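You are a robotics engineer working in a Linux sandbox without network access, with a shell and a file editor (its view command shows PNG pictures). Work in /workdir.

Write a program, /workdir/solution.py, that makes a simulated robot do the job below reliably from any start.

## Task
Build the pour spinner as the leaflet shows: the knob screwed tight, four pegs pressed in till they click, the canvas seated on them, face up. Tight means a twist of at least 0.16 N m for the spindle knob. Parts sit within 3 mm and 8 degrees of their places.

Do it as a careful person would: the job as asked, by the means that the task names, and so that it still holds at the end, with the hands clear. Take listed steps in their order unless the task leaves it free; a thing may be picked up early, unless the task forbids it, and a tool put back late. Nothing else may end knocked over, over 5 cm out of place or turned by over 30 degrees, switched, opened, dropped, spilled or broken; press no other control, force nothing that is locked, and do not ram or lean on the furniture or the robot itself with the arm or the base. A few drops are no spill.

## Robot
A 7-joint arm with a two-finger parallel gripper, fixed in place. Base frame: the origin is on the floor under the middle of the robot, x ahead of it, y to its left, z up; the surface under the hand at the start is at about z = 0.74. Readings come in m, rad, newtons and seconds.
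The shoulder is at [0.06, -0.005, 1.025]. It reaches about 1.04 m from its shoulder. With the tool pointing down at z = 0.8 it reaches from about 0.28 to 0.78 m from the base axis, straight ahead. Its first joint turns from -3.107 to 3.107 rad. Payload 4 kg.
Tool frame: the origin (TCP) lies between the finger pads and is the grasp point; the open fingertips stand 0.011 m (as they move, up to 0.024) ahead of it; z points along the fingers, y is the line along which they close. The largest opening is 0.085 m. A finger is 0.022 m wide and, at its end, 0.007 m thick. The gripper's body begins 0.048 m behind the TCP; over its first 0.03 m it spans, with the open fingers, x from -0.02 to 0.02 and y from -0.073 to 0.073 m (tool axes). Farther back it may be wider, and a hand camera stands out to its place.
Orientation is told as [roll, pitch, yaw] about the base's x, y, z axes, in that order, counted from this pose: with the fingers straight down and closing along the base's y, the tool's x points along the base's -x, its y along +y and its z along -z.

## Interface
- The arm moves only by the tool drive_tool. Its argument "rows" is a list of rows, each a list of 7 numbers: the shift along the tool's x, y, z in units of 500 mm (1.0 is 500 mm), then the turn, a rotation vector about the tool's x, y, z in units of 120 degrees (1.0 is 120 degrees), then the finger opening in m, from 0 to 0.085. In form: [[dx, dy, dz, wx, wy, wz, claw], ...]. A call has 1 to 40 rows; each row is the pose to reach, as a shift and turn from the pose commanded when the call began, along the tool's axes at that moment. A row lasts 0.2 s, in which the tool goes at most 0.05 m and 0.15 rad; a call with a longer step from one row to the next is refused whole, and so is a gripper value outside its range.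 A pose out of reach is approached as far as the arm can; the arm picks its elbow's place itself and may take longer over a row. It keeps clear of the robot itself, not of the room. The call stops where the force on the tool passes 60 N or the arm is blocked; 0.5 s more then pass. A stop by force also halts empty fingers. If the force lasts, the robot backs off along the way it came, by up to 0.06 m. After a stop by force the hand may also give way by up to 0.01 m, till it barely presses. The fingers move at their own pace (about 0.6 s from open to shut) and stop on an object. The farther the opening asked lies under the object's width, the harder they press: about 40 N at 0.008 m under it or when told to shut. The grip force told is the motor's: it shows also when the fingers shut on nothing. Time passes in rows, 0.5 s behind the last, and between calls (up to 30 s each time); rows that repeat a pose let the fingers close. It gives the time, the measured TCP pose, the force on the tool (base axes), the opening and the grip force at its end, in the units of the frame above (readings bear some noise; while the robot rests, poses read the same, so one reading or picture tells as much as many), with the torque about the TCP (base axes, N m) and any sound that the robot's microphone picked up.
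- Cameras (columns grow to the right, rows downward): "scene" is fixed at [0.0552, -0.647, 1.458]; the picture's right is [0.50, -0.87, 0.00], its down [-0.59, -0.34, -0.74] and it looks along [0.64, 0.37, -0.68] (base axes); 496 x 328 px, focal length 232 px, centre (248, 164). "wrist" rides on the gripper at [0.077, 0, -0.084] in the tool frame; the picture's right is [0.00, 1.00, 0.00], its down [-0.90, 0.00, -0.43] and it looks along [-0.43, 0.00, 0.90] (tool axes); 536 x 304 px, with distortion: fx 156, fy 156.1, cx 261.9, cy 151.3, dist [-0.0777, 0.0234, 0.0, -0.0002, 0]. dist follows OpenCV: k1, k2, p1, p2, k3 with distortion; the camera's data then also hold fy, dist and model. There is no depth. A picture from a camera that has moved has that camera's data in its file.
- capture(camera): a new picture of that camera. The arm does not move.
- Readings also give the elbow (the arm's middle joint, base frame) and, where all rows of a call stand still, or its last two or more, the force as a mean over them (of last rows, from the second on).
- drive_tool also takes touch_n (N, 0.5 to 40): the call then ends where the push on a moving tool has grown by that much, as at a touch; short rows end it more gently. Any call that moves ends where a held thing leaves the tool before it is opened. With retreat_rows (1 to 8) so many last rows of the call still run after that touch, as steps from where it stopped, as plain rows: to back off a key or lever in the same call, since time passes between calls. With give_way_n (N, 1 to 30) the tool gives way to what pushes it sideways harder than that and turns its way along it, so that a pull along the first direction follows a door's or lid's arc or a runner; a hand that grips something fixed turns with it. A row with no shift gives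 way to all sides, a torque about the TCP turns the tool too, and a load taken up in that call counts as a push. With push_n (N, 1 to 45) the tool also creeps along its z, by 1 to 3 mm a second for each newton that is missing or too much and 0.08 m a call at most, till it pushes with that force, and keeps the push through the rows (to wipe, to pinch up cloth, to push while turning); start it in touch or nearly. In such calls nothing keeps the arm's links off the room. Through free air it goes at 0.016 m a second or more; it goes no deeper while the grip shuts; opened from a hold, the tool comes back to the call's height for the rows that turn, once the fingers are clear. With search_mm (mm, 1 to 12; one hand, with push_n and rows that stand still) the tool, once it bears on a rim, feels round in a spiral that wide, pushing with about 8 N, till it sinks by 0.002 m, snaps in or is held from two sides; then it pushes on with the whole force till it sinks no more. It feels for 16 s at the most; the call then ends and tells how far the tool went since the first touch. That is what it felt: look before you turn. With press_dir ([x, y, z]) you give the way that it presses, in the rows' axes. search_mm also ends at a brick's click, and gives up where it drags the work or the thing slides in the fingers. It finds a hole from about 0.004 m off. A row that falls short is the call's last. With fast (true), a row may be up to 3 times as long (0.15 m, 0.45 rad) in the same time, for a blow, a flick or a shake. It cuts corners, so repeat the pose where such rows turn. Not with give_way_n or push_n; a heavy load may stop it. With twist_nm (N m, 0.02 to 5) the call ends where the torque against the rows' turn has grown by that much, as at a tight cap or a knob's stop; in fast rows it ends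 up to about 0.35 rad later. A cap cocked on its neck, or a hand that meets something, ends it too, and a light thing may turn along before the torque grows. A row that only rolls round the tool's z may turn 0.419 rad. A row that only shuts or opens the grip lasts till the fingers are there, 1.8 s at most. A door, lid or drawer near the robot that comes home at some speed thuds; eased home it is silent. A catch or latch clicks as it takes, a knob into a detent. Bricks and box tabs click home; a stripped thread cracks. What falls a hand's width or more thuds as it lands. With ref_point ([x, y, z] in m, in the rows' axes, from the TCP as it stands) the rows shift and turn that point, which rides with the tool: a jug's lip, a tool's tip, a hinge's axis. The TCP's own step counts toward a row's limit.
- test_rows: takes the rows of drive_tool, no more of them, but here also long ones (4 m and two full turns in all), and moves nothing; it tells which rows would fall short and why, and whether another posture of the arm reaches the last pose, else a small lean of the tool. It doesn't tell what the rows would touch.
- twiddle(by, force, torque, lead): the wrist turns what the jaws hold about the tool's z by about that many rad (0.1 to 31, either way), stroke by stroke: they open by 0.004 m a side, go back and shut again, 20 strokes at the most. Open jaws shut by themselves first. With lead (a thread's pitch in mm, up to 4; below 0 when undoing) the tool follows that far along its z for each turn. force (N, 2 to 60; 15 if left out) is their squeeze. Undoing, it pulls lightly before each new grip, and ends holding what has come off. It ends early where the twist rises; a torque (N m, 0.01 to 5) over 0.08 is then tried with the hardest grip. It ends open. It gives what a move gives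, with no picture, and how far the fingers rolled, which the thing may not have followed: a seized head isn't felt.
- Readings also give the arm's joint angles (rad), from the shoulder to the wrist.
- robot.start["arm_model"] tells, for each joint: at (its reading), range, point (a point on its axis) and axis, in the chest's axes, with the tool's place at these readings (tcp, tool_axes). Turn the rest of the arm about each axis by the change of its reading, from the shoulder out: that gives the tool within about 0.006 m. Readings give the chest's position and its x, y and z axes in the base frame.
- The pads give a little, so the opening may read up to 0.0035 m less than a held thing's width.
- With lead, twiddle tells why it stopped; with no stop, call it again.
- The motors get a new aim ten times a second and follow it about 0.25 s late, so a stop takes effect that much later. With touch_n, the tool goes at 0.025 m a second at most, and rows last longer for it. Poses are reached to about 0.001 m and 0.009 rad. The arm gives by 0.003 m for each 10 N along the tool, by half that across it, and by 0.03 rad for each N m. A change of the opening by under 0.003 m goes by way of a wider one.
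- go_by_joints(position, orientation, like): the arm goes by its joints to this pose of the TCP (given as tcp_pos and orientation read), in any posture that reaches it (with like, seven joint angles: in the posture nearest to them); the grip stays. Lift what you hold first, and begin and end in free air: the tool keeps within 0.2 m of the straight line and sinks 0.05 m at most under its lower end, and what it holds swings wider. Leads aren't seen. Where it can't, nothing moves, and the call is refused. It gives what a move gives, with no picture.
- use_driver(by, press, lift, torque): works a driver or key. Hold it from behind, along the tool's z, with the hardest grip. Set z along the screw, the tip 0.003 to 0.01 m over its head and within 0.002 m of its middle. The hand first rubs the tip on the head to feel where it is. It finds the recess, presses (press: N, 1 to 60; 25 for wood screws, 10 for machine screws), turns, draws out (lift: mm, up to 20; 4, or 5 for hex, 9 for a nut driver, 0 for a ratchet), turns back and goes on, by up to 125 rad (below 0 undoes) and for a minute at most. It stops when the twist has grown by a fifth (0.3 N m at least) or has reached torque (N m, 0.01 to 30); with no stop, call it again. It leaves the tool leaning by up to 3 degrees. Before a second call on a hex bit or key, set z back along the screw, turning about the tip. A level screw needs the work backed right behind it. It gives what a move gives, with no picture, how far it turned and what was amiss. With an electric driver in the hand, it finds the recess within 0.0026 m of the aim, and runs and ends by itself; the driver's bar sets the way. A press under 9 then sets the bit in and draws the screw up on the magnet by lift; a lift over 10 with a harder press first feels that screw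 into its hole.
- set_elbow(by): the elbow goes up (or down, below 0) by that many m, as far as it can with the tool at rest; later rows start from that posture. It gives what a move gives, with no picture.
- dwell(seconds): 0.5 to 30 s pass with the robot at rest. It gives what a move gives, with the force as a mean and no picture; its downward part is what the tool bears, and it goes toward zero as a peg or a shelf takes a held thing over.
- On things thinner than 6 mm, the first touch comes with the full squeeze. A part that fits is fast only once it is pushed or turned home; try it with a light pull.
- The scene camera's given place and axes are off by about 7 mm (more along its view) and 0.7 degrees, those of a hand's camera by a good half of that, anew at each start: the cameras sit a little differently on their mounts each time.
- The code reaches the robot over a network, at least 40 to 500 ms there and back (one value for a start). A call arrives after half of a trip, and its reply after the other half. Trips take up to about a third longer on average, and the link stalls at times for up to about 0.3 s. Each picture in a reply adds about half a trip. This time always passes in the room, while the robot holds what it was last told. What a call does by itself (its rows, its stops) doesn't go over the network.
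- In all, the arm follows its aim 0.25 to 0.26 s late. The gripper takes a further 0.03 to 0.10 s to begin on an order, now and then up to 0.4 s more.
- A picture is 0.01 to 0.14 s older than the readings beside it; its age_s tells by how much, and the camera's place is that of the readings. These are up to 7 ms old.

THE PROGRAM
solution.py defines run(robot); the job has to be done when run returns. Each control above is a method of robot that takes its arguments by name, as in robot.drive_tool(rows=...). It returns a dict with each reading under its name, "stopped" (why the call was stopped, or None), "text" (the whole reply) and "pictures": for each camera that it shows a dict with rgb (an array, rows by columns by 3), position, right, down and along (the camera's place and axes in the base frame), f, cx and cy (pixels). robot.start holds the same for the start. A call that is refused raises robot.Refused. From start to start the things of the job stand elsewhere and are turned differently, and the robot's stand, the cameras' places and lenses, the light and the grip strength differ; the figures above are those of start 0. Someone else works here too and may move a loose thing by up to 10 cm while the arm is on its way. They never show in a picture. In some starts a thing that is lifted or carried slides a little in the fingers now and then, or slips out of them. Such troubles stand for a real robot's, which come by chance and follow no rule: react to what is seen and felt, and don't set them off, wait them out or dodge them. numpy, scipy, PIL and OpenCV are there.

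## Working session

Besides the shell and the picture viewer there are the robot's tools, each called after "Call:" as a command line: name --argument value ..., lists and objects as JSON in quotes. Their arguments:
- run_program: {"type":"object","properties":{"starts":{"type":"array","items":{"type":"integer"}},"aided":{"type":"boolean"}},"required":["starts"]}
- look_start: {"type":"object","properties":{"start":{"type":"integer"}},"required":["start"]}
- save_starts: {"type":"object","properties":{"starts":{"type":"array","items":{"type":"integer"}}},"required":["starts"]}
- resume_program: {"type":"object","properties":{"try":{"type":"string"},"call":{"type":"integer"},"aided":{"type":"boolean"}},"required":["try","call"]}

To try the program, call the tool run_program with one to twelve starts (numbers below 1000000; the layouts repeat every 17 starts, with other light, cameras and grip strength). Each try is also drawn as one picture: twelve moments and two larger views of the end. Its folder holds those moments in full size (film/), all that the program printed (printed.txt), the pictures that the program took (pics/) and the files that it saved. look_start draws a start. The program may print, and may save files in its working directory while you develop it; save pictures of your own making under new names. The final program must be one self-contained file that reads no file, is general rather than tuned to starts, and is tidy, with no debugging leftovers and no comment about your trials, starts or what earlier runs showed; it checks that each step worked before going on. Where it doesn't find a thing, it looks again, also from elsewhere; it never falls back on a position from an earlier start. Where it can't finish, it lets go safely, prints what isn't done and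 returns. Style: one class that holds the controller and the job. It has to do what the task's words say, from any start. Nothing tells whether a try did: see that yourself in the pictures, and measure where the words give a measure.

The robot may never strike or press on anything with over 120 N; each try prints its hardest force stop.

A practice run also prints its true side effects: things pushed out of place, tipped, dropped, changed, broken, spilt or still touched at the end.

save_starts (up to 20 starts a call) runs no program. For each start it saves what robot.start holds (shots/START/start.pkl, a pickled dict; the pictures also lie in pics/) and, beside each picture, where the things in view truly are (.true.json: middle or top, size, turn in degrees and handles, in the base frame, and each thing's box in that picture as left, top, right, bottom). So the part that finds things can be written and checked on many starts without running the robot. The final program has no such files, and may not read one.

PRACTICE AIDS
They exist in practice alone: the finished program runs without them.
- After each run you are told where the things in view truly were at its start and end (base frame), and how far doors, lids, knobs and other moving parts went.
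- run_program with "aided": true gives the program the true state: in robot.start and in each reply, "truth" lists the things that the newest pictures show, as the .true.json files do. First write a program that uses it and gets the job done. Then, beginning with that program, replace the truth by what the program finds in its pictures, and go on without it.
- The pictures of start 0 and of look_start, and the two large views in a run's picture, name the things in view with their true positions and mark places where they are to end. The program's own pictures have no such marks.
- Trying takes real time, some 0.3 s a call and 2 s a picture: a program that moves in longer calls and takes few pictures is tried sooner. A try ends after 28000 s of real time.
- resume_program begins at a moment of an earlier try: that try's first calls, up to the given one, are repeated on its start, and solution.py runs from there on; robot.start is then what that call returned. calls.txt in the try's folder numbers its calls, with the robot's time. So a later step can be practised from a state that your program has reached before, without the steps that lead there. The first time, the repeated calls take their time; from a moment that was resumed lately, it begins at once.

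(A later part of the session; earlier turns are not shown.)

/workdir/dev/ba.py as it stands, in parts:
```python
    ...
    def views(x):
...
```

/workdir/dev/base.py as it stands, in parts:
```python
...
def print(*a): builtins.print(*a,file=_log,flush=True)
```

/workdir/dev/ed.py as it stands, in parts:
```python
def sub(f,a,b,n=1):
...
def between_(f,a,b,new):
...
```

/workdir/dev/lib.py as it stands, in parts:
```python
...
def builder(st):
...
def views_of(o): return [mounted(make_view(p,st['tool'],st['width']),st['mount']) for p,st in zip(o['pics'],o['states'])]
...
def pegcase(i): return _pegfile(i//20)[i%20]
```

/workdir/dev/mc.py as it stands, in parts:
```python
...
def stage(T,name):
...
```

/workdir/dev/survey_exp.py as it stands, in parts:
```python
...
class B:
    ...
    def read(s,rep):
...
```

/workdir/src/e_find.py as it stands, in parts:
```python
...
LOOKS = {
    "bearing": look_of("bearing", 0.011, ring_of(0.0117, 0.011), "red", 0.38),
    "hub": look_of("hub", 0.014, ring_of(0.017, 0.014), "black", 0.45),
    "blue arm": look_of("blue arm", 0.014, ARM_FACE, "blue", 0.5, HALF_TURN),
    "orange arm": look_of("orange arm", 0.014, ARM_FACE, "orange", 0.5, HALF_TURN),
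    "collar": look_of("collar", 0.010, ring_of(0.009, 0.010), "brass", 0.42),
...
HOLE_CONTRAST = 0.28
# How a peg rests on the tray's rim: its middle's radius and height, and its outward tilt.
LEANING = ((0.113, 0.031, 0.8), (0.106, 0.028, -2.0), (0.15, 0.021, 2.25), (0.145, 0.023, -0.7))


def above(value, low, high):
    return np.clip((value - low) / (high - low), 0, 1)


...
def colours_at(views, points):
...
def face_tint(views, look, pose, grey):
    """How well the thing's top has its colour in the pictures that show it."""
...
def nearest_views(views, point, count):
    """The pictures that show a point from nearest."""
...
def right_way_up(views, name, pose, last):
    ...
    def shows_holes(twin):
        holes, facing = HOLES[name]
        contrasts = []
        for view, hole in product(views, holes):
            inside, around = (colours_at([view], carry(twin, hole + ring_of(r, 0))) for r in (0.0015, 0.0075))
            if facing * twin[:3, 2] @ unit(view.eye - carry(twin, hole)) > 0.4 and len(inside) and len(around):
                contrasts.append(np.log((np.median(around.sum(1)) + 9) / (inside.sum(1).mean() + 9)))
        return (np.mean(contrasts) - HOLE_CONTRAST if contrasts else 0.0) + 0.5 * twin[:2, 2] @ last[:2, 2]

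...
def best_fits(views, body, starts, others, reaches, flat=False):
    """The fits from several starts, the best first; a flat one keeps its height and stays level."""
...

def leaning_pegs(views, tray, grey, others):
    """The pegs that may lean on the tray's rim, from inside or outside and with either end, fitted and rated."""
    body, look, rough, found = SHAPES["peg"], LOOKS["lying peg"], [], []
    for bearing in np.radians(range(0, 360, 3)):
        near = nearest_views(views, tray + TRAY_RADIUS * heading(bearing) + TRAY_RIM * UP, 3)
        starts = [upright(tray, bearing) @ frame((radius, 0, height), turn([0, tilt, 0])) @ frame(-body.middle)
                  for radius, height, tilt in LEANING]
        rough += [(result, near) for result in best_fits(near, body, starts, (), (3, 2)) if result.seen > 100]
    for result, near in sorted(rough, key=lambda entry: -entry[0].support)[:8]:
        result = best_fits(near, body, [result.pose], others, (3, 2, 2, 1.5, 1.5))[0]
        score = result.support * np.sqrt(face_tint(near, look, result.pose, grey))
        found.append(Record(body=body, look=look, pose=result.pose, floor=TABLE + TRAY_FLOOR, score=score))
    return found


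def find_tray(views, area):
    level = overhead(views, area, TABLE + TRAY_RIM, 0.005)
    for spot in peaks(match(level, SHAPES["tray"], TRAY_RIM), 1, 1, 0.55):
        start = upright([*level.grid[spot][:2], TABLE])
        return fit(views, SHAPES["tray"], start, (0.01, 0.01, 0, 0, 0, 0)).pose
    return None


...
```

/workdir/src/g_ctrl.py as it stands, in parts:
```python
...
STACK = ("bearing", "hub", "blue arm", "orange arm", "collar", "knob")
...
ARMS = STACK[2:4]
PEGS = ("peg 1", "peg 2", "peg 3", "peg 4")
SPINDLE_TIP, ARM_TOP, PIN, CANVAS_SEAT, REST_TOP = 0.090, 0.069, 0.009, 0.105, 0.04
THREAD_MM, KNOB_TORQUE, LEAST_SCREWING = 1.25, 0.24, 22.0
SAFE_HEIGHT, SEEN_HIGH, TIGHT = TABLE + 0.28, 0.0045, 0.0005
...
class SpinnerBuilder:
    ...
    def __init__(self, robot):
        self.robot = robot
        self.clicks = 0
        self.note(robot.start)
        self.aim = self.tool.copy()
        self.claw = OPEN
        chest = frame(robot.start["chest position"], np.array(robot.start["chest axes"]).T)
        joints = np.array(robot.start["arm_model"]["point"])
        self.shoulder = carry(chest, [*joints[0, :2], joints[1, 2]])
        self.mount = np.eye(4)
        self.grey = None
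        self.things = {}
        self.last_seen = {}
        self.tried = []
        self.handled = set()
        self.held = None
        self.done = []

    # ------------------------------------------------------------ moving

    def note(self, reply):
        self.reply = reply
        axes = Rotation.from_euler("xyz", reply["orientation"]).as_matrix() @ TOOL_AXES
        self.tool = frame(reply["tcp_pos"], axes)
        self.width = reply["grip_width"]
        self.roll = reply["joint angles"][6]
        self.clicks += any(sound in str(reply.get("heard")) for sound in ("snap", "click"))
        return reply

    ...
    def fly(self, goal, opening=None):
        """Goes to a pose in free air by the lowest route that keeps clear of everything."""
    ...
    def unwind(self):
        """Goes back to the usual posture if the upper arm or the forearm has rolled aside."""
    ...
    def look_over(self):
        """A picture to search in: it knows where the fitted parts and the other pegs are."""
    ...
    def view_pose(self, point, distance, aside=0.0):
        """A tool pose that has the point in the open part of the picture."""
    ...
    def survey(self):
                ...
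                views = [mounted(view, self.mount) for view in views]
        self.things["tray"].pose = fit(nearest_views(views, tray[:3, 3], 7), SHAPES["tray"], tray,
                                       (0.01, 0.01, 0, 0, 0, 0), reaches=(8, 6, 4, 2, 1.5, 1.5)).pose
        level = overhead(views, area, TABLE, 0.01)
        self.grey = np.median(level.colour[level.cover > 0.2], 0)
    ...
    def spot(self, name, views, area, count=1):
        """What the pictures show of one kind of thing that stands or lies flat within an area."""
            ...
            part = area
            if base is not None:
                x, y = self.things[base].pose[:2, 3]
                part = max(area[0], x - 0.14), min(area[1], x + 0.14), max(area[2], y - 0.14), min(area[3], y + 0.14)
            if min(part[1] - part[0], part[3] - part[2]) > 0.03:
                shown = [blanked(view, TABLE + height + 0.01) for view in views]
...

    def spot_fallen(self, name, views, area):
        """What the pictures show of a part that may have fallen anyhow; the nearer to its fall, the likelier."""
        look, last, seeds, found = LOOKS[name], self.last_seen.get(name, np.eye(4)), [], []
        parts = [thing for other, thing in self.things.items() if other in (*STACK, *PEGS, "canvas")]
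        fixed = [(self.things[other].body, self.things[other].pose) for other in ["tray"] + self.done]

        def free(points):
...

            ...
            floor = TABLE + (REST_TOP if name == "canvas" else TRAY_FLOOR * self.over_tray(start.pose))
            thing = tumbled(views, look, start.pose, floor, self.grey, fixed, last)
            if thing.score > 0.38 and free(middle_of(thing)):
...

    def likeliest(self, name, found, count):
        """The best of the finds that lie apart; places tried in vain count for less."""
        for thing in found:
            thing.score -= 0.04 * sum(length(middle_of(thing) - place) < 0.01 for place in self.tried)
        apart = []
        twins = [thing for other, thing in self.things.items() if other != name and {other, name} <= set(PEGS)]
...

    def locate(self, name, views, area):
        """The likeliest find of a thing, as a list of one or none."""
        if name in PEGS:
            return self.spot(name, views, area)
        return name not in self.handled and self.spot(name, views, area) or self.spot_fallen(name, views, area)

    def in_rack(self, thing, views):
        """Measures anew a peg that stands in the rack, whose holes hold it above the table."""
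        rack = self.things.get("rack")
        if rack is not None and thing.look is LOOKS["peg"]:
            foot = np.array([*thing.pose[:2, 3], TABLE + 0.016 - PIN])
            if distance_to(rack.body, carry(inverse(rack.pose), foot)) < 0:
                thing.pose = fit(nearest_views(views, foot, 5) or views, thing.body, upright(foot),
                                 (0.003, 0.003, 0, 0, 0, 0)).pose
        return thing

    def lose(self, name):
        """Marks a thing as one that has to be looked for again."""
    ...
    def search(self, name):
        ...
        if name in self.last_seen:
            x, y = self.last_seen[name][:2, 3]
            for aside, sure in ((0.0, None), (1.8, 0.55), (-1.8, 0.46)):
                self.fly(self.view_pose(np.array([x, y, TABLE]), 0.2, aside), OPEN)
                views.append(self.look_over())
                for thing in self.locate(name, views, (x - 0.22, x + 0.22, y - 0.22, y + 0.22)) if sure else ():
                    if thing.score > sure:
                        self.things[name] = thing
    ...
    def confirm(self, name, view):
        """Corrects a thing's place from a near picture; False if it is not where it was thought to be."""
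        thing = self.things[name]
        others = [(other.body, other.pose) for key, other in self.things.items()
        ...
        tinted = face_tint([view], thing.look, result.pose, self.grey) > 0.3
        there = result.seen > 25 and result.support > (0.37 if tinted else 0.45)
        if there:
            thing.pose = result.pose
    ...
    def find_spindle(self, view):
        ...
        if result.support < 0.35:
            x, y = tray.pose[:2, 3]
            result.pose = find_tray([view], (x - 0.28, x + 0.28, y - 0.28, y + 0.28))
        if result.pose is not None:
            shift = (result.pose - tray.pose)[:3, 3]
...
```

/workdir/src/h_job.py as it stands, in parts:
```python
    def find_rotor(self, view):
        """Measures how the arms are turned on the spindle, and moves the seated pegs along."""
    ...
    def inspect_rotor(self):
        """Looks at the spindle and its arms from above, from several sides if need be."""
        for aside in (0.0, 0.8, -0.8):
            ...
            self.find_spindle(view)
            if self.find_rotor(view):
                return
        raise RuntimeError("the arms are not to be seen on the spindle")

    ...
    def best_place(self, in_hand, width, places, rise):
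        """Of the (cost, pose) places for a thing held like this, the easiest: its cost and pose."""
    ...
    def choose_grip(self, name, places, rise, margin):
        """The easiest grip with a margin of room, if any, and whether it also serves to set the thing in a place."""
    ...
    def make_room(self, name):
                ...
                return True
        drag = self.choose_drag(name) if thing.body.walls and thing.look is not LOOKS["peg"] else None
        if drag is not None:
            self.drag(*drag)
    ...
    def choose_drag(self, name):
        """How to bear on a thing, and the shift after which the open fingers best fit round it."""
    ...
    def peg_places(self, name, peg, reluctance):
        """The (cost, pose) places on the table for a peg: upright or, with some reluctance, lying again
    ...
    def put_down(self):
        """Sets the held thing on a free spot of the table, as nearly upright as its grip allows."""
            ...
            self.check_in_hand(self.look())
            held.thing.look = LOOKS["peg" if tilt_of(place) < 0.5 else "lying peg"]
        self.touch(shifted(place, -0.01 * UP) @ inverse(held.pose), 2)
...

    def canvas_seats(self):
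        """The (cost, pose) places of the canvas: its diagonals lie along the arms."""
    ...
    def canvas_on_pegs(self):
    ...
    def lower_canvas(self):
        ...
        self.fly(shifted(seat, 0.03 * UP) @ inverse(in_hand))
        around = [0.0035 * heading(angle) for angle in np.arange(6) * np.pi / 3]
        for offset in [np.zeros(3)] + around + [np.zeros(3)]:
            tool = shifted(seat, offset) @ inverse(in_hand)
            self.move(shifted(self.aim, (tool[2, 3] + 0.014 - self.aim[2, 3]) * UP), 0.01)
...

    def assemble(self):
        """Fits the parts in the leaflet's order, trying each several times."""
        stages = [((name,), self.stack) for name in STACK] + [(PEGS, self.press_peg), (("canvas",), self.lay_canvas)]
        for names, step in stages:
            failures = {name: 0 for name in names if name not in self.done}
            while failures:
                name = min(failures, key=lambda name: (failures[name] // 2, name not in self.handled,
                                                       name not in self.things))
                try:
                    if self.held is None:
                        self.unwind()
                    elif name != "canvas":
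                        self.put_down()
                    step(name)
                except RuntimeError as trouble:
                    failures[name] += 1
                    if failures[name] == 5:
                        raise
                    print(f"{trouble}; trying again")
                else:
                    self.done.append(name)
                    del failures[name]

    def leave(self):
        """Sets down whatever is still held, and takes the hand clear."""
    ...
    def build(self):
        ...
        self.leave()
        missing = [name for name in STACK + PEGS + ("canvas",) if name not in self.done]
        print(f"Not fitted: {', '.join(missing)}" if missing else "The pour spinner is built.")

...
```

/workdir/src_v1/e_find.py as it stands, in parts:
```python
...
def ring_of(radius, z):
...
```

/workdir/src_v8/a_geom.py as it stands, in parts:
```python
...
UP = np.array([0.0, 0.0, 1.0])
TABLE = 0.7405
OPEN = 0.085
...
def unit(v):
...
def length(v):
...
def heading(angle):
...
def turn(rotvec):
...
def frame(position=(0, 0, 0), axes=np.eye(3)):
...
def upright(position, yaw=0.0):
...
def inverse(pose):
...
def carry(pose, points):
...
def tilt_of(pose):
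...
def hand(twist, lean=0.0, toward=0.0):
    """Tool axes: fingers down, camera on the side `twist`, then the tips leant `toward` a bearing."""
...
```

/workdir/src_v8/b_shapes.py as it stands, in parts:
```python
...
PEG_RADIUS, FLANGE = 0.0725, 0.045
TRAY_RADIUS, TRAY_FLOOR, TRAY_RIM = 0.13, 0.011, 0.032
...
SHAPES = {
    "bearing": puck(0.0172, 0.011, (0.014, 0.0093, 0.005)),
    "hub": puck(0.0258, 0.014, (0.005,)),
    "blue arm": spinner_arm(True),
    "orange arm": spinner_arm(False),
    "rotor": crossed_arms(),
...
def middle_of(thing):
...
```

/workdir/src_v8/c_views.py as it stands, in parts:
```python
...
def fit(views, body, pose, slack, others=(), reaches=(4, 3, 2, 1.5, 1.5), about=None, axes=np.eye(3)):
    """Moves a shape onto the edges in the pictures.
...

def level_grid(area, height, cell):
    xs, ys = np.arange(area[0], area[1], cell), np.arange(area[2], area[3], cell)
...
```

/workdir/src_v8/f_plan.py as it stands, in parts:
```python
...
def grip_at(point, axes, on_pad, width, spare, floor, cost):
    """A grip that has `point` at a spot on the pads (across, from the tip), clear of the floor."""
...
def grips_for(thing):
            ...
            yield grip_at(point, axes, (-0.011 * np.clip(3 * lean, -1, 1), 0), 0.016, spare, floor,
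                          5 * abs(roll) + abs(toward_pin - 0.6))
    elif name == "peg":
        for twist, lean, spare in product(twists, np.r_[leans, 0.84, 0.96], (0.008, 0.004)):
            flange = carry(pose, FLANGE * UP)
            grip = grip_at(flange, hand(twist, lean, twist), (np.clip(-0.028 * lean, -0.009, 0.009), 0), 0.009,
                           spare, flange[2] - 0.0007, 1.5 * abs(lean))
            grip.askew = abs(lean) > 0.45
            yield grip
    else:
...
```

```bash
cd /workdir; cat > /tmp/e4.py <<'EOF'
exec(open('/workdir/dev/ed.py').read())
sub('g_ctrl.py','''        self.things["tray"].pose = fit(nearest_views(views, tray[:3, 3], 7), SHAPES["tray"], tray,
                                       (0.01, 0.01, 0, 0, 0, 0), reaches=(8, 6, 4, 2, 1.5, 1.5)).pose
''','''        closer = find_tray(nearest_views(views, tray[:3, 3], 7) or views, around(tray, 0.28))
        if closer is not None:
            tray = self.things["tray"].pose = closer
''')
sub('g_ctrl.py','''            x, y = tray.pose[:2, 3]
            result.pose = find_tray([view], (x - 0.28, x + 0.28, y - 0.28, y + 0.28))
''','''            result.pose = find_tray([view], around(tray.pose, 0.28))
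''')
sub('c_views.py','''def level_grid(area, height, cell):''','''def around(pose, reach):
    """The area (least x, most x, least y, most y) within a reach of a pose."""
    x, y = pose[:2, 3]
    return x - reach, x + reach, y - reach, y + reach


def level_grid(area, height, cell):''')
sub('g_ctrl.py','''            x, y = self.last_seen[name][:2, 3]
            for aside, sure in ((0.0, None), (1.8, 0.55), (-1.8, 0.46)):
                self.fly(self.view_pose(np.array([x, y, TABLE]), 0.2, aside), OPEN)
                views.append(self.look_over())
                for thing in self.locate(name, views, (x - 0.22, x + 0.22, y - 0.22, y + 0.22)) if sure else ():
''','''            last = self.last_seen[name]
            for aside, sure in ((0.0, None), (1.8, 0.55), (-1.8, 0.46)):
                self.fly(self.view_pose(np.array([*last[:2, 3], TABLE]), 0.2, aside), OPEN)
                views.append(self.look_over())
                for thing in self.locate(name, views, around(last, 0.22)) if sure else ():
''')
sub('g_ctrl.py','''                x, y = self.things[base].pose[:2, 3]
                part = max(area[0], x - 0.14), min(area[1], x + 0.14), max(area[2], y - 0.14), min(area[3], y + 0.14)
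''','''                near = around(self.things[base].pose, 0.14)
                part = max(area[0], near[0]), min(area[1], near[1]), max(area[2], near[2]), min(area[3], near[3])
''')
sub('e_find.py','''            inside, around = (colours_at([view], carry(twin, hole + ring_of(r, 0))) for r in (0.0015, 0.0075))
            if facing * twin[:3, 2] @ unit(view.eye - carry(twin, hole)) > 0.4 and len(inside) and len(around):
                contrasts.append(np.log((np.median(around.sum(1)) + 9) / (inside.sum(1).mean() + 9)))
''','''            inside, beside = (colours_at([view], carry(twin, hole + ring_of(r, 0))) for r in (0.0015, 0.0075))
            if facing * twin[:3, 2] @ unit(view.eye - carry(twin, hole)) > 0.4 and len(inside) and len(beside):
                contrasts.append(np.log((np.median(beside.sum(1)) + 9) / (inside.sum(1).mean() + 9)))
''')
sub('h_job.py','''        around = [0.0035 * heading(angle) for angle in np.arange(6) * np.pi / 3]
        for offset in [np.zeros(3)] + around + [np.zeros(3)]:
''','''        for offset in (np.zeros(3), *ring_of(0.0035, 0)[::2], np.zeros(3)):
''')
sub('e_find.py','LEANING = ((0.113, 0.031, 0.8), (0.106, 0.028, -2.0), (0.15, 0.021, 2.25), (0.145, 0.023, -0.7))',
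 'LEANING = ((0.112, 0.031, 0.8), (0.106, 0.028, -1.97), (0.112, 0.030, -2.23), (0.15, 0.021, 2.25), (0.145, 0.023, -0.7))')
sub('e_find.py','''        starts = [upright(tray, bearing) @ frame((radius, 0, height), turn([0, tilt, 0])) @ frame(-body.middle)
                  for radius, height, tilt in LEANING]
''','''        starts = [frame(tray + radius * heading(bearing) + height * UP, turn((bearing + skew) * UP) @ turn([0, tilt, 0]))
                  @ frame(-body.middle) for (radius, height, tilt), skew in product(LEANING, (0, -0.5, 0.5))]
''')
sub('e_find.py','key=lambda entry: -entry[0].support)[:8]:\n        result = best_fits(near','key=lambda entry: -entry[0].support)[:12]:\n        result = best_fits(near')
sub('e_find.py','''floor=TABLE + TRAY_FLOOR, score=score))
    return found''','''floor=TABLE + TRAY_FLOOR, score=score))
    return [peg for peg in found if peg.score > 0.48]''')
between_('g_ctrl.py','    def locate(self','    def in_rack','''    def locate(self, name, views, area):
        """The likeliest find of a thing, as a list of one or none."""
        if name not in PEGS:
            flat = [] if name in self.handled else self.spot(name, views, area)
            return flat or self.spot_fallen(name, views, area)
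        found = self.spot(name, views, area)
        if len(views) > 2 and not any(peg.score > 0.52 for peg in found):
            leaning = leaning_pegs(views, self.things["tray"].pose[:3, 3], self.grey, self.built())
            found += self.likeliest(name, leaning, 1)
        return sorted(found, key=lambda peg: -peg.score)[:1]

    def built(self):
        """The (shape, pose) of the tray and of all that is fitted to it."""
        return [(self.things[name].body, self.things[name].pose) for name in ["tray"] + self.done]

''')
sub('g_ctrl.py','''        fixed = [(self.things[other].body, self.things[other].pose) for other in ["tray"] + self.done]
''','')
sub('g_ctrl.py','self.grey, fixed, last)','self.grey, self.built(), last)')
# a thing found again at the same place needs less proof
sub('g_ctrl.py','''            thing.score -= 0.04 * sum(length(middle_of(thing) - place) < 0.01 for place in self.tried)
''','''            thing.score -= 0.04 * self.times_tried(thing)
''')
sub('g_ctrl.py','''    def likeliest(self''','''    def times_tried(self, thing):
        return sum(length(middle_of(thing) - place) < 0.01 for place in self.tried)

    def likeliest(self''')
sub('g_ctrl.py','''        there = result.seen > 25 and result.support > (0.37 if tinted else 0.45)
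''','''        there = result.seen > 25 and result.support > (0.37 - 0.05 * self.times_tried(thing) if tinted else 0.45)
''')
sub('g_ctrl.py','''False if it is not where it was thought to be."""''','''False if it is not where it was thought to be.
        One that was found anew at the same place needs less proof."""''')
sub('f_plan.py','''5 * abs(roll) + abs(toward_pin - 0.6))''','''5 * abs(roll) + abs(toward_pin - 0.6) + 6 * above(toward_pin, 0.75, 0.95))''')
EOF
python /tmp/e4.py
cat > dev/t_lean.py <<'EOF'
exec(open('/workdir/dev/lib.py').read())
for i in map(int,sys.argv[1:]):
  o=pegcase(i); vs=views_of(o)
  for u in o['true']:
    if u['tilt']==0: continue
    b=builder(o['states'][-1]); b.things.pop('blue arm'); name=o['name']; b.handled={name}; area=around(frame(u['centre']),0.22)
    p=find_tray(vs,around(b.things['tray'].pose,0.28)); b.things['tray'].pose=p
    free=[n for n in PEGS if n!=name and n not in b.things]
    for n,w in zip(free,[w for w in o['true'] if w is not u]): b.things[n]=Record(body=SHAPES['peg'],pose=frame(np.array(w['centre'])-0.0275*UP))
    t0=time.time(); r=b.locate(name,vs,area)
    s=f"{i} true {u['tilt']} "+(' S%.2f e%.0f a%.0f'%(r[0].score,1e3*length(middle_of(r[0])-u['centre']),np.degrees(tilt_of(r[0].pose))) if r else 'NONE')+' %.0fs'%(time.time()-t0)
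    if r and u['tilt']!=83:
        t=b.things[name]=r[0]; goals=b.peg_places(name,t,3)
        for m in (0.003,TIGHT):
            g,d=b.choose_grip(name,goals,0.024,m)
            if g: break
        if g:
            c,pl=b.best_place(inverse(g.tool)@t.pose,g.width,goals,0.04)
            s+=' m%.1f grip cost %.1f lean %.0f open %.0f toward_pin %.2f -> %s'%(m*1e3,g.cost,np.degrees(tilt_of(-g.tool)),g.opening*1e3,-g.tool[:3,2]@t.pose[:3,2],pl is not None and round(tilt_of(pl),1))
        else: s+=' NO GRIP'
    print(s,flush=True)
EOF
python dev/t_lean.py 39 44 46 50 54 16 24 38 > /tmp/o1 & python dev/t_lean.py 40 45 47 51 52 53 58 62 > /tmp/o2; wait; cat /tmp/o1 /tmp/o2 | sort -n
```

```text
16 true 83  S0.33 e172 a84 17s
16 true 83  S0.38 e6 a84 17s
24 true 83  S0.42 e1 a84 14s
38 true 83  S0.40 e9 a84 18s
38 true 83  S0.43 e4 a84 17s
38 true 83  S0.53 e3 a84 1s
38 true 83  S0.55 e2 a84 1s
39 true 46  S0.64 e2 a42 17s m0.5 grip cost 7.6 lean 24 open 26 toward_pin 0.91 -> 0.0
40 true 46  S0.70 e2 a42 15s m0.5 grip cost 7.5 lean 24 open 26 toward_pin 0.90 -> 0.0
40 true 83  S0.55 e1 a84 1s
44 true 47  S0.60 e2 a43 16s m3.0 grip cost 3.5 lean 10 open 26 toward_pin 0.84 -> 0.0
45 true 47  S0.61 e1 a41 13s m3.0 grip cost 4.1 lean 10 open 26 toward_pin 0.86 -> 0.0
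45 true 83  S0.61 e2 a84 1s
46 true 46  S0.58 e1 a42 18s m3.0 grip cost 3.5 lean 10 open 32 toward_pin 0.85 -> 0.0
46 true 47  S0.54 e3 a44 17s m3.0 grip cost 3.0 lean 10 open 26 toward_pin 0.82 -> 0.0
46 true 83  S0.52 e3 a84 1s
47 true 46  S0.64 e3 a42 13s m0.5 grip cost 5.8 lean 20 open 32 toward_pin 0.92 -> 0.0
47 true 47  S0.61 e2 a40 13s m0.5 grip cost 3.8 lean 10 open 32 toward_pin 0.86 -> 0.0
47 true 83  S0.65 e2 a84 1s
50 true 47  S0.64 e1 a42 17s m0.5 grip cost 6.3 lean 20 open 26 toward_pin 0.93 -> 0.0
50 true 83  S0.57 e2 a84 1s
50 true 83  S0.60 e2 a84 1s
51 true 83  S0.34 e239 a84 15s
52 true 83  S0.39 e1 a84 15s
52 true 83  S0.49 e1 a84 15s
53 true 83  S0.35 e53 a84 15s
53 true 83  S0.46 e2 a84 15s
53 true 83  S0.48 e1 a84 15s
54 true 113  S0.62 e1 a113 17s m3.0 grip cost 1.7 lean 20 open 32 toward_pin -0.68 -> False
54 true 83  S0.28 e85 a84 17s
54 true 83  S0.35 e8 a84 15s
54 true 83  S0.43 e3 a84 17s
58 true 83  S0.31 e199 a84 18s
58 true 83  S0.41 e2 a84 20s
58 true 83  S0.48 e3 a84 18s
58 true 83  S0.59 e2 a84 1s
62 true 83  S0.35 e178 a84 19s
62 true 83  S0.35 e199 a84 18s
62 true 83  S0.59 e2 a84 1s
62 true 83  S0.61 e2 a84 1s
```

```bash
cd /workdir; cat > /tmp/e5.py <<'EOF'
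exec(open('/workdir/dev/ed.py').read())
between_('e_find.py','def leaning_pegs','def find_tray','''def leaning_pegs(views, tray, grey, others):
    """The pegs that may lean on the tray's rim, from inside or outside and with either end, fitted and rated."""
    body, rough, found = SHAPES["peg"], [], []
    on_rim = [upright((radius, 0, height), way + skew) @ frame(axes=turn([0, tilt, 0])) @ frame(-body.middle)
              for (radius, height, way, tilt), skew in product(LEANING, (0, -0.5, 0.5))]
    for sector in (upright(tray, bearing) for bearing in np.radians(range(0, 360, 3))):
        near = nearest_views(views, carry(sector, (TRAY_RADIUS, 0, TRAY_RIM)), 3)
        fits = best_fits(near, body, [sector @ pose for pose in on_rim], (), (3, 2))
        rough += [(result, near) for result in fits if result.seen > 100]
    for result, near in sorted(rough, key=lambda entry: -entry[0].support)[:12]:
        result = best_fits(near, body, [result.pose], others, (3, 2, 2, 1.5, 1.5))[0]
        score = result.support * np.sqrt(face_tint(near, LOOKS["lying peg"], result.pose, grey))
        found.append(Record(body=body, look=peg_look(result.pose), pose=result.pose, floor=TABLE + TRAY_FLOOR,
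                            score=score))
    return [peg for peg in found if peg.score > 0.48]


''')
between_('e_find.py','# How a peg rests','def above','''# How a peg rests on the tray's rim: its middle's radius and height, its nub's bearing from outward, its tilt.
LEANING = ((0.112, 0.031, 0, 0.8), (0.106, 0.028, np.pi, 1.97), (0.112, 0.030, np.pi, 2.23),
           (0.150, 0.021, 0, 2.25), (0.145, 0.023, np.pi, 0.7))


def peg_look(pose):
    return LOOKS["peg" if tilt_of(pose) < 1 else "lying peg"]


''')
sub('h_job.py','held.thing.look = LOOKS["peg" if tilt_of(place) < 0.5 else "lying peg"]','held.thing.look = peg_look(place)')
sub('f_plan.py','''            flange = carry(pose, FLANGE * UP)
            grip = grip_at(flange, hand(twist, lean, twist), (np.clip(-0.028 * lean, -0.009, 0.009), 0), 0.009,
                           spare, flange[2] - 0.0007, 1.5 * abs(lean))
            grip.askew = abs(lean) > 0.45
''','''            grip = grip_at(FLANGE * UP, hand(twist, lean, twist), (np.clip(-0.028 * lean, -0.009, 0.009), 0), 0.009,
                           spare, FLANGE - 0.0007, 1.5 * abs(lean))
            grip.entry = grip.tool = pose @ grip.tool
            grip.askew = abs(lean) > 0.45
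''')
sub('h_job.py','''        drag = self.choose_drag(name) if thing.body.walls and thing.look is not LOOKS["peg"] else None
''','''        standing_peg = name in PEGS and tilt_of(thing.pose) < 0.3
        drag = self.choose_drag(name) if thing.body.walls and not standing_peg else None
''')
EOF
python /tmp/e5.py; sed -i "s/if u\['tilt'\]==0: continue/if u['tilt'] in (0,83): continue/" dev/t_lean.py
python dev/t_lean.py 39 44 50 54 > /tmp/o1 & python dev/t_lean.py 46 47 > /tmp/o2; wait; cat /tmp/o1 /tmp/o2 | sort -n; grep -h "pop" runs/0*/log.txt | cut -c1-220 | head
```

```text
39 true 46  S0.64 e2 a42 12s m3.0 grip cost 0.2 lean 35 open 25 toward_pin 0.99 -> 0.0
44 true 47  S0.60 e2 a43 17s m3.0 grip cost 0.2 lean 37 open 25 toward_pin 0.99 -> 0.0
46 true 46  S0.58 e1 a42 14s m3.0 grip cost 0.2 lean 35 open 25 toward_pin 0.99 -> 0.0
46 true 47  S0.54 e3 a44 18s m3.0 grip cost 0.3 lean 52 open 25 toward_pin 0.99 -> 0.0
47 true 46  S0.64 e3 a42 13s m3.0 grip cost 0.1 lean 42 open 25 toward_pin 1.00 -> 0.0
47 true 47  S0.61 e2 a40 12s m3.0 grip cost 0.2 lean 38 open 25 toward_pin 0.99 -> 0.0
50 true 47  S0.64 e1 a42 17s m3.0 grip cost 0.4 lean 29 open 25 toward_pin 0.96 -> 0.0
54 true 113  S0.62 e1 a112 16s m3.0 grip cost 1.5 lean 10 open 26 toward_pin -0.54 -> 1.5
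    #449 drive 3  [0.5488, -0.3692, 0.9063] F [-0.6, -0.4, 0.1]  w 0.0236 t 743.5  {'heard': 'pop'}
    #24 drive 8  [0.5471, -0.2699, 0.8913] F [-0.3, -0.3, 0.3]  w 0.0102 t 475.8  {'heard': 'pop'}
    #39 drive 8  [0.5479, -0.2691, 0.8899] F [0.2, -0.4, -0.4]  w 0.0102 t 497.9  {'heard': 'pop'}
    #54 drive 8  [0.548, -0.2681, 0.8904] F [1.3, -0.1, -0.7]  w 0.0096 t 520.2  {'heard': 'pop'}
    #65 drive 8  [0.5456, -0.2683, 0.8905] F [0.6, -0.6, 0.0]  w 0.0096 t 537.4  {'heard': 'pop'}
    #91 drive 9  [0.5495, -0.2695, 0.8924] F [-0.1, -0.4, 0.1]  w 0.0096 t 576.9  {'heard': 'pop'}
    #120 drive 9  [0.5449, -0.2697, 0.8915] F [-0.2, 0.0, 0.0]  w 0.0096 t 619.6  {'heard': 'pop'}
    #18 drive 7  [0.5486, -0.2687, 0.8909] F [-0.4, -0.5, -0.5]  w 0.0102 t 468.4  {'heard': 'pop'}
    #25 drive 6  [0.5499, -0.2722, 0.8899] F [0.9, 0.5, 0.2]  w 0.0102 t 480.9  {'heard': 'pop'}
    #13 drive 7  [0.5502, -0.2711, 0.8915] F [-0.2, 0.4, -0.2]  w 0.01 t 462.9  {'heard': 'pop'}
```

```bash
cd /workdir; cat > /tmp/e6.py <<'EOF'
exec(open('/workdir/dev/ed.py').read())
sub('g_ctrl.py','''PEGS = ("peg 1", "peg 2", "peg 3", "peg 4")
''','''PEGS = ("peg 1", "peg 2", "peg 3", "peg 4")
PARTS = (*STACK, *PEGS, "canvas")
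''')
sub('g_ctrl.py','if other in (*STACK, *PEGS, "canvas")]','if other in PARTS]')
sub('g_ctrl.py','''        self.clicks = 0
        self.note(robot.start)
''','''        self.held = None
        self.done = []
        self.clicks = 0
        self.popped = False
        self.note(robot.start)
''')
sub('g_ctrl.py','''        self.handled = set()
        self.held = None
        self.done = []
''','''        self.handled = set()
''')
sub('g_ctrl.py','''        self.clicks += any(sound in str(reply.get("heard")) for sound in ("snap", "click"))
''','''        heard, holds_peg = str(reply.get("heard")), self.held is not None and self.held.name in PEGS
        self.clicks += "snap" in heard or "click" in heard
        self.popped |= "pop" in heard and not holds_peg and len(self.done) > len(STACK)
''')
between_('h_job.py','    def assemble(self):','    def leave(self):','''    def assemble(self):
        """Fits the parts in the leaflet's order, trying each several times."""
        stages = [((name,), self.stack) for name in STACK] + [(PEGS, self.press_peg), (("canvas",), self.lay_canvas)]
        failures = dict.fromkeys(PARTS, 0)
        while len(self.done) < len(PARTS):
            names, step = next(stage for stage in stages if not set(stage[0]) <= set(self.done))
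            name = min((name for name in names if name not in self.done),
                       key=lambda name: (failures[name] // 2, name not in self.handled, name not in self.things))
            try:
                if self.held is None:
                    self.unwind()
                    self.check_pegs()
                elif name != "canvas":
                    self.put_down()
                step(name)
            except RuntimeError as trouble:
                failures[name] += 1
                if failures[name] == 5:
                    raise
                print(f"{trouble}; trying again")
            else:
                self.done.append(name)

''')
sub('h_job.py','''    def canvas_seats(self):''','''    def check_pegs(self):
        """After the sound of a peg coming out, sees which one it was and puts it back on the list."""
        if self.popped and not self.canvas_on_pegs():
            view = self.inspect_rotor()
            name = min(self.done[len(STACK):], key=lambda peg: fit([view], SHAPES["peg"], self.things[peg].pose,
                                                                   (0.001, 0.001, 0, 0, 0, 0)).support)
            self.popped = False
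            self.done.remove(name)
            self.lose(name)
            raise RuntimeError(f"the {name} has come out of its hole")

    def canvas_seats(self):''')
sub('h_job.py','''            if self.find_rotor(view):
                return
''','''            if self.find_rotor(view):
                return view
''')
sub('h_job.py','''from above, from several sides if need be."""''','''from above, from several sides if need be; returns the picture."""''')
sub('h_job.py','''        missing = [name for name in STACK + PEGS + ("canvas",) if name not in self.done]
''','''        missing = [name for name in PARTS if name not in self.done] + ["a peg that came out again"] * self.popped
''')
EOF
python /tmp/e6.py; dev/mk; cat dev/res
```

```text
2056 solution.py
#!/usr/bin/env python
"""res RUN V [code-file] : builds solution.py that goes on from the state at that look"""
import sys,pickle,subprocess,numpy as np,glob
run,v=sys.argv[1],int(sys.argv[2])
d=pickle.load(open(glob.glob(f'/workdir/runs/{run}*/v{v:03d}.pkl')[0],'rb'))
L=lambda a: np.round(a,6).tolist()
st=dict(things={k:L(p) for k,p in d['things'].items()},held=d['held'] and (d['held'][0],L(d['held'][1])),grey=L(d['grey']),mount=L(d['mount']),done=d['done'],width=d['width'],tool=L(d['tool']))
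code=open(sys.argv[3]).read() if len(sys.argv)>3 else 'def go(b): b.assemble()\n'
open('/tmp/tail.py','w').write(f'''
ST={st!r}
def thing_of(k,p):
    p=np.array(p); u,_,vt=np.linalg.svd(p[:3,:3]); p[:3,:3]=u@vt
    kind=k.split()[0] if k.startswith(('peg','bottle')) else k
    t=Record(body=slab(0.33,0.44,0.15) if k=='leaflet' else SHAPES[kind],pose=p,floor=TABLE+0.04*(k=='canvas'))
    if kind in LOOKS: t.look=LOOKS['lying peg' if kind=='peg' and tilt_of(p)>1 else kind]
    return t
{code}
def run(robot):
    r=Rec(robot); r.start=dict(robot.start); r.start.setdefault('arm_model',dict(point=[[0.06,-0.005,0],[0,0,0]]))
    b=SpinnerBuilder(r); b.shoulder=np.array([0.06,-0.005,1.025])
    b.things={{k:thing_of(k,p) for k,p in ST['things'].items()}}; b.mount=np.array(ST['mount']); b.grey=np.array(ST['grey']); b.done=list(ST['done']); b.claw=ST['width']
    if ST['held']: b.held=Record(name=ST['held'][0],thing=thing_of(ST['held'][0],np.eye(4)),pose=np.array(ST['held'][1]),width=ST['width']); b.claw=0.0
    try: go(b)
    except Exception: LOG(traceback.format_exc()); raise
    LOG('END',b.done)
''')
subprocess.run(['/workdir/dev/mk','/tmp/tail.py']); print('call',d['call'])
```

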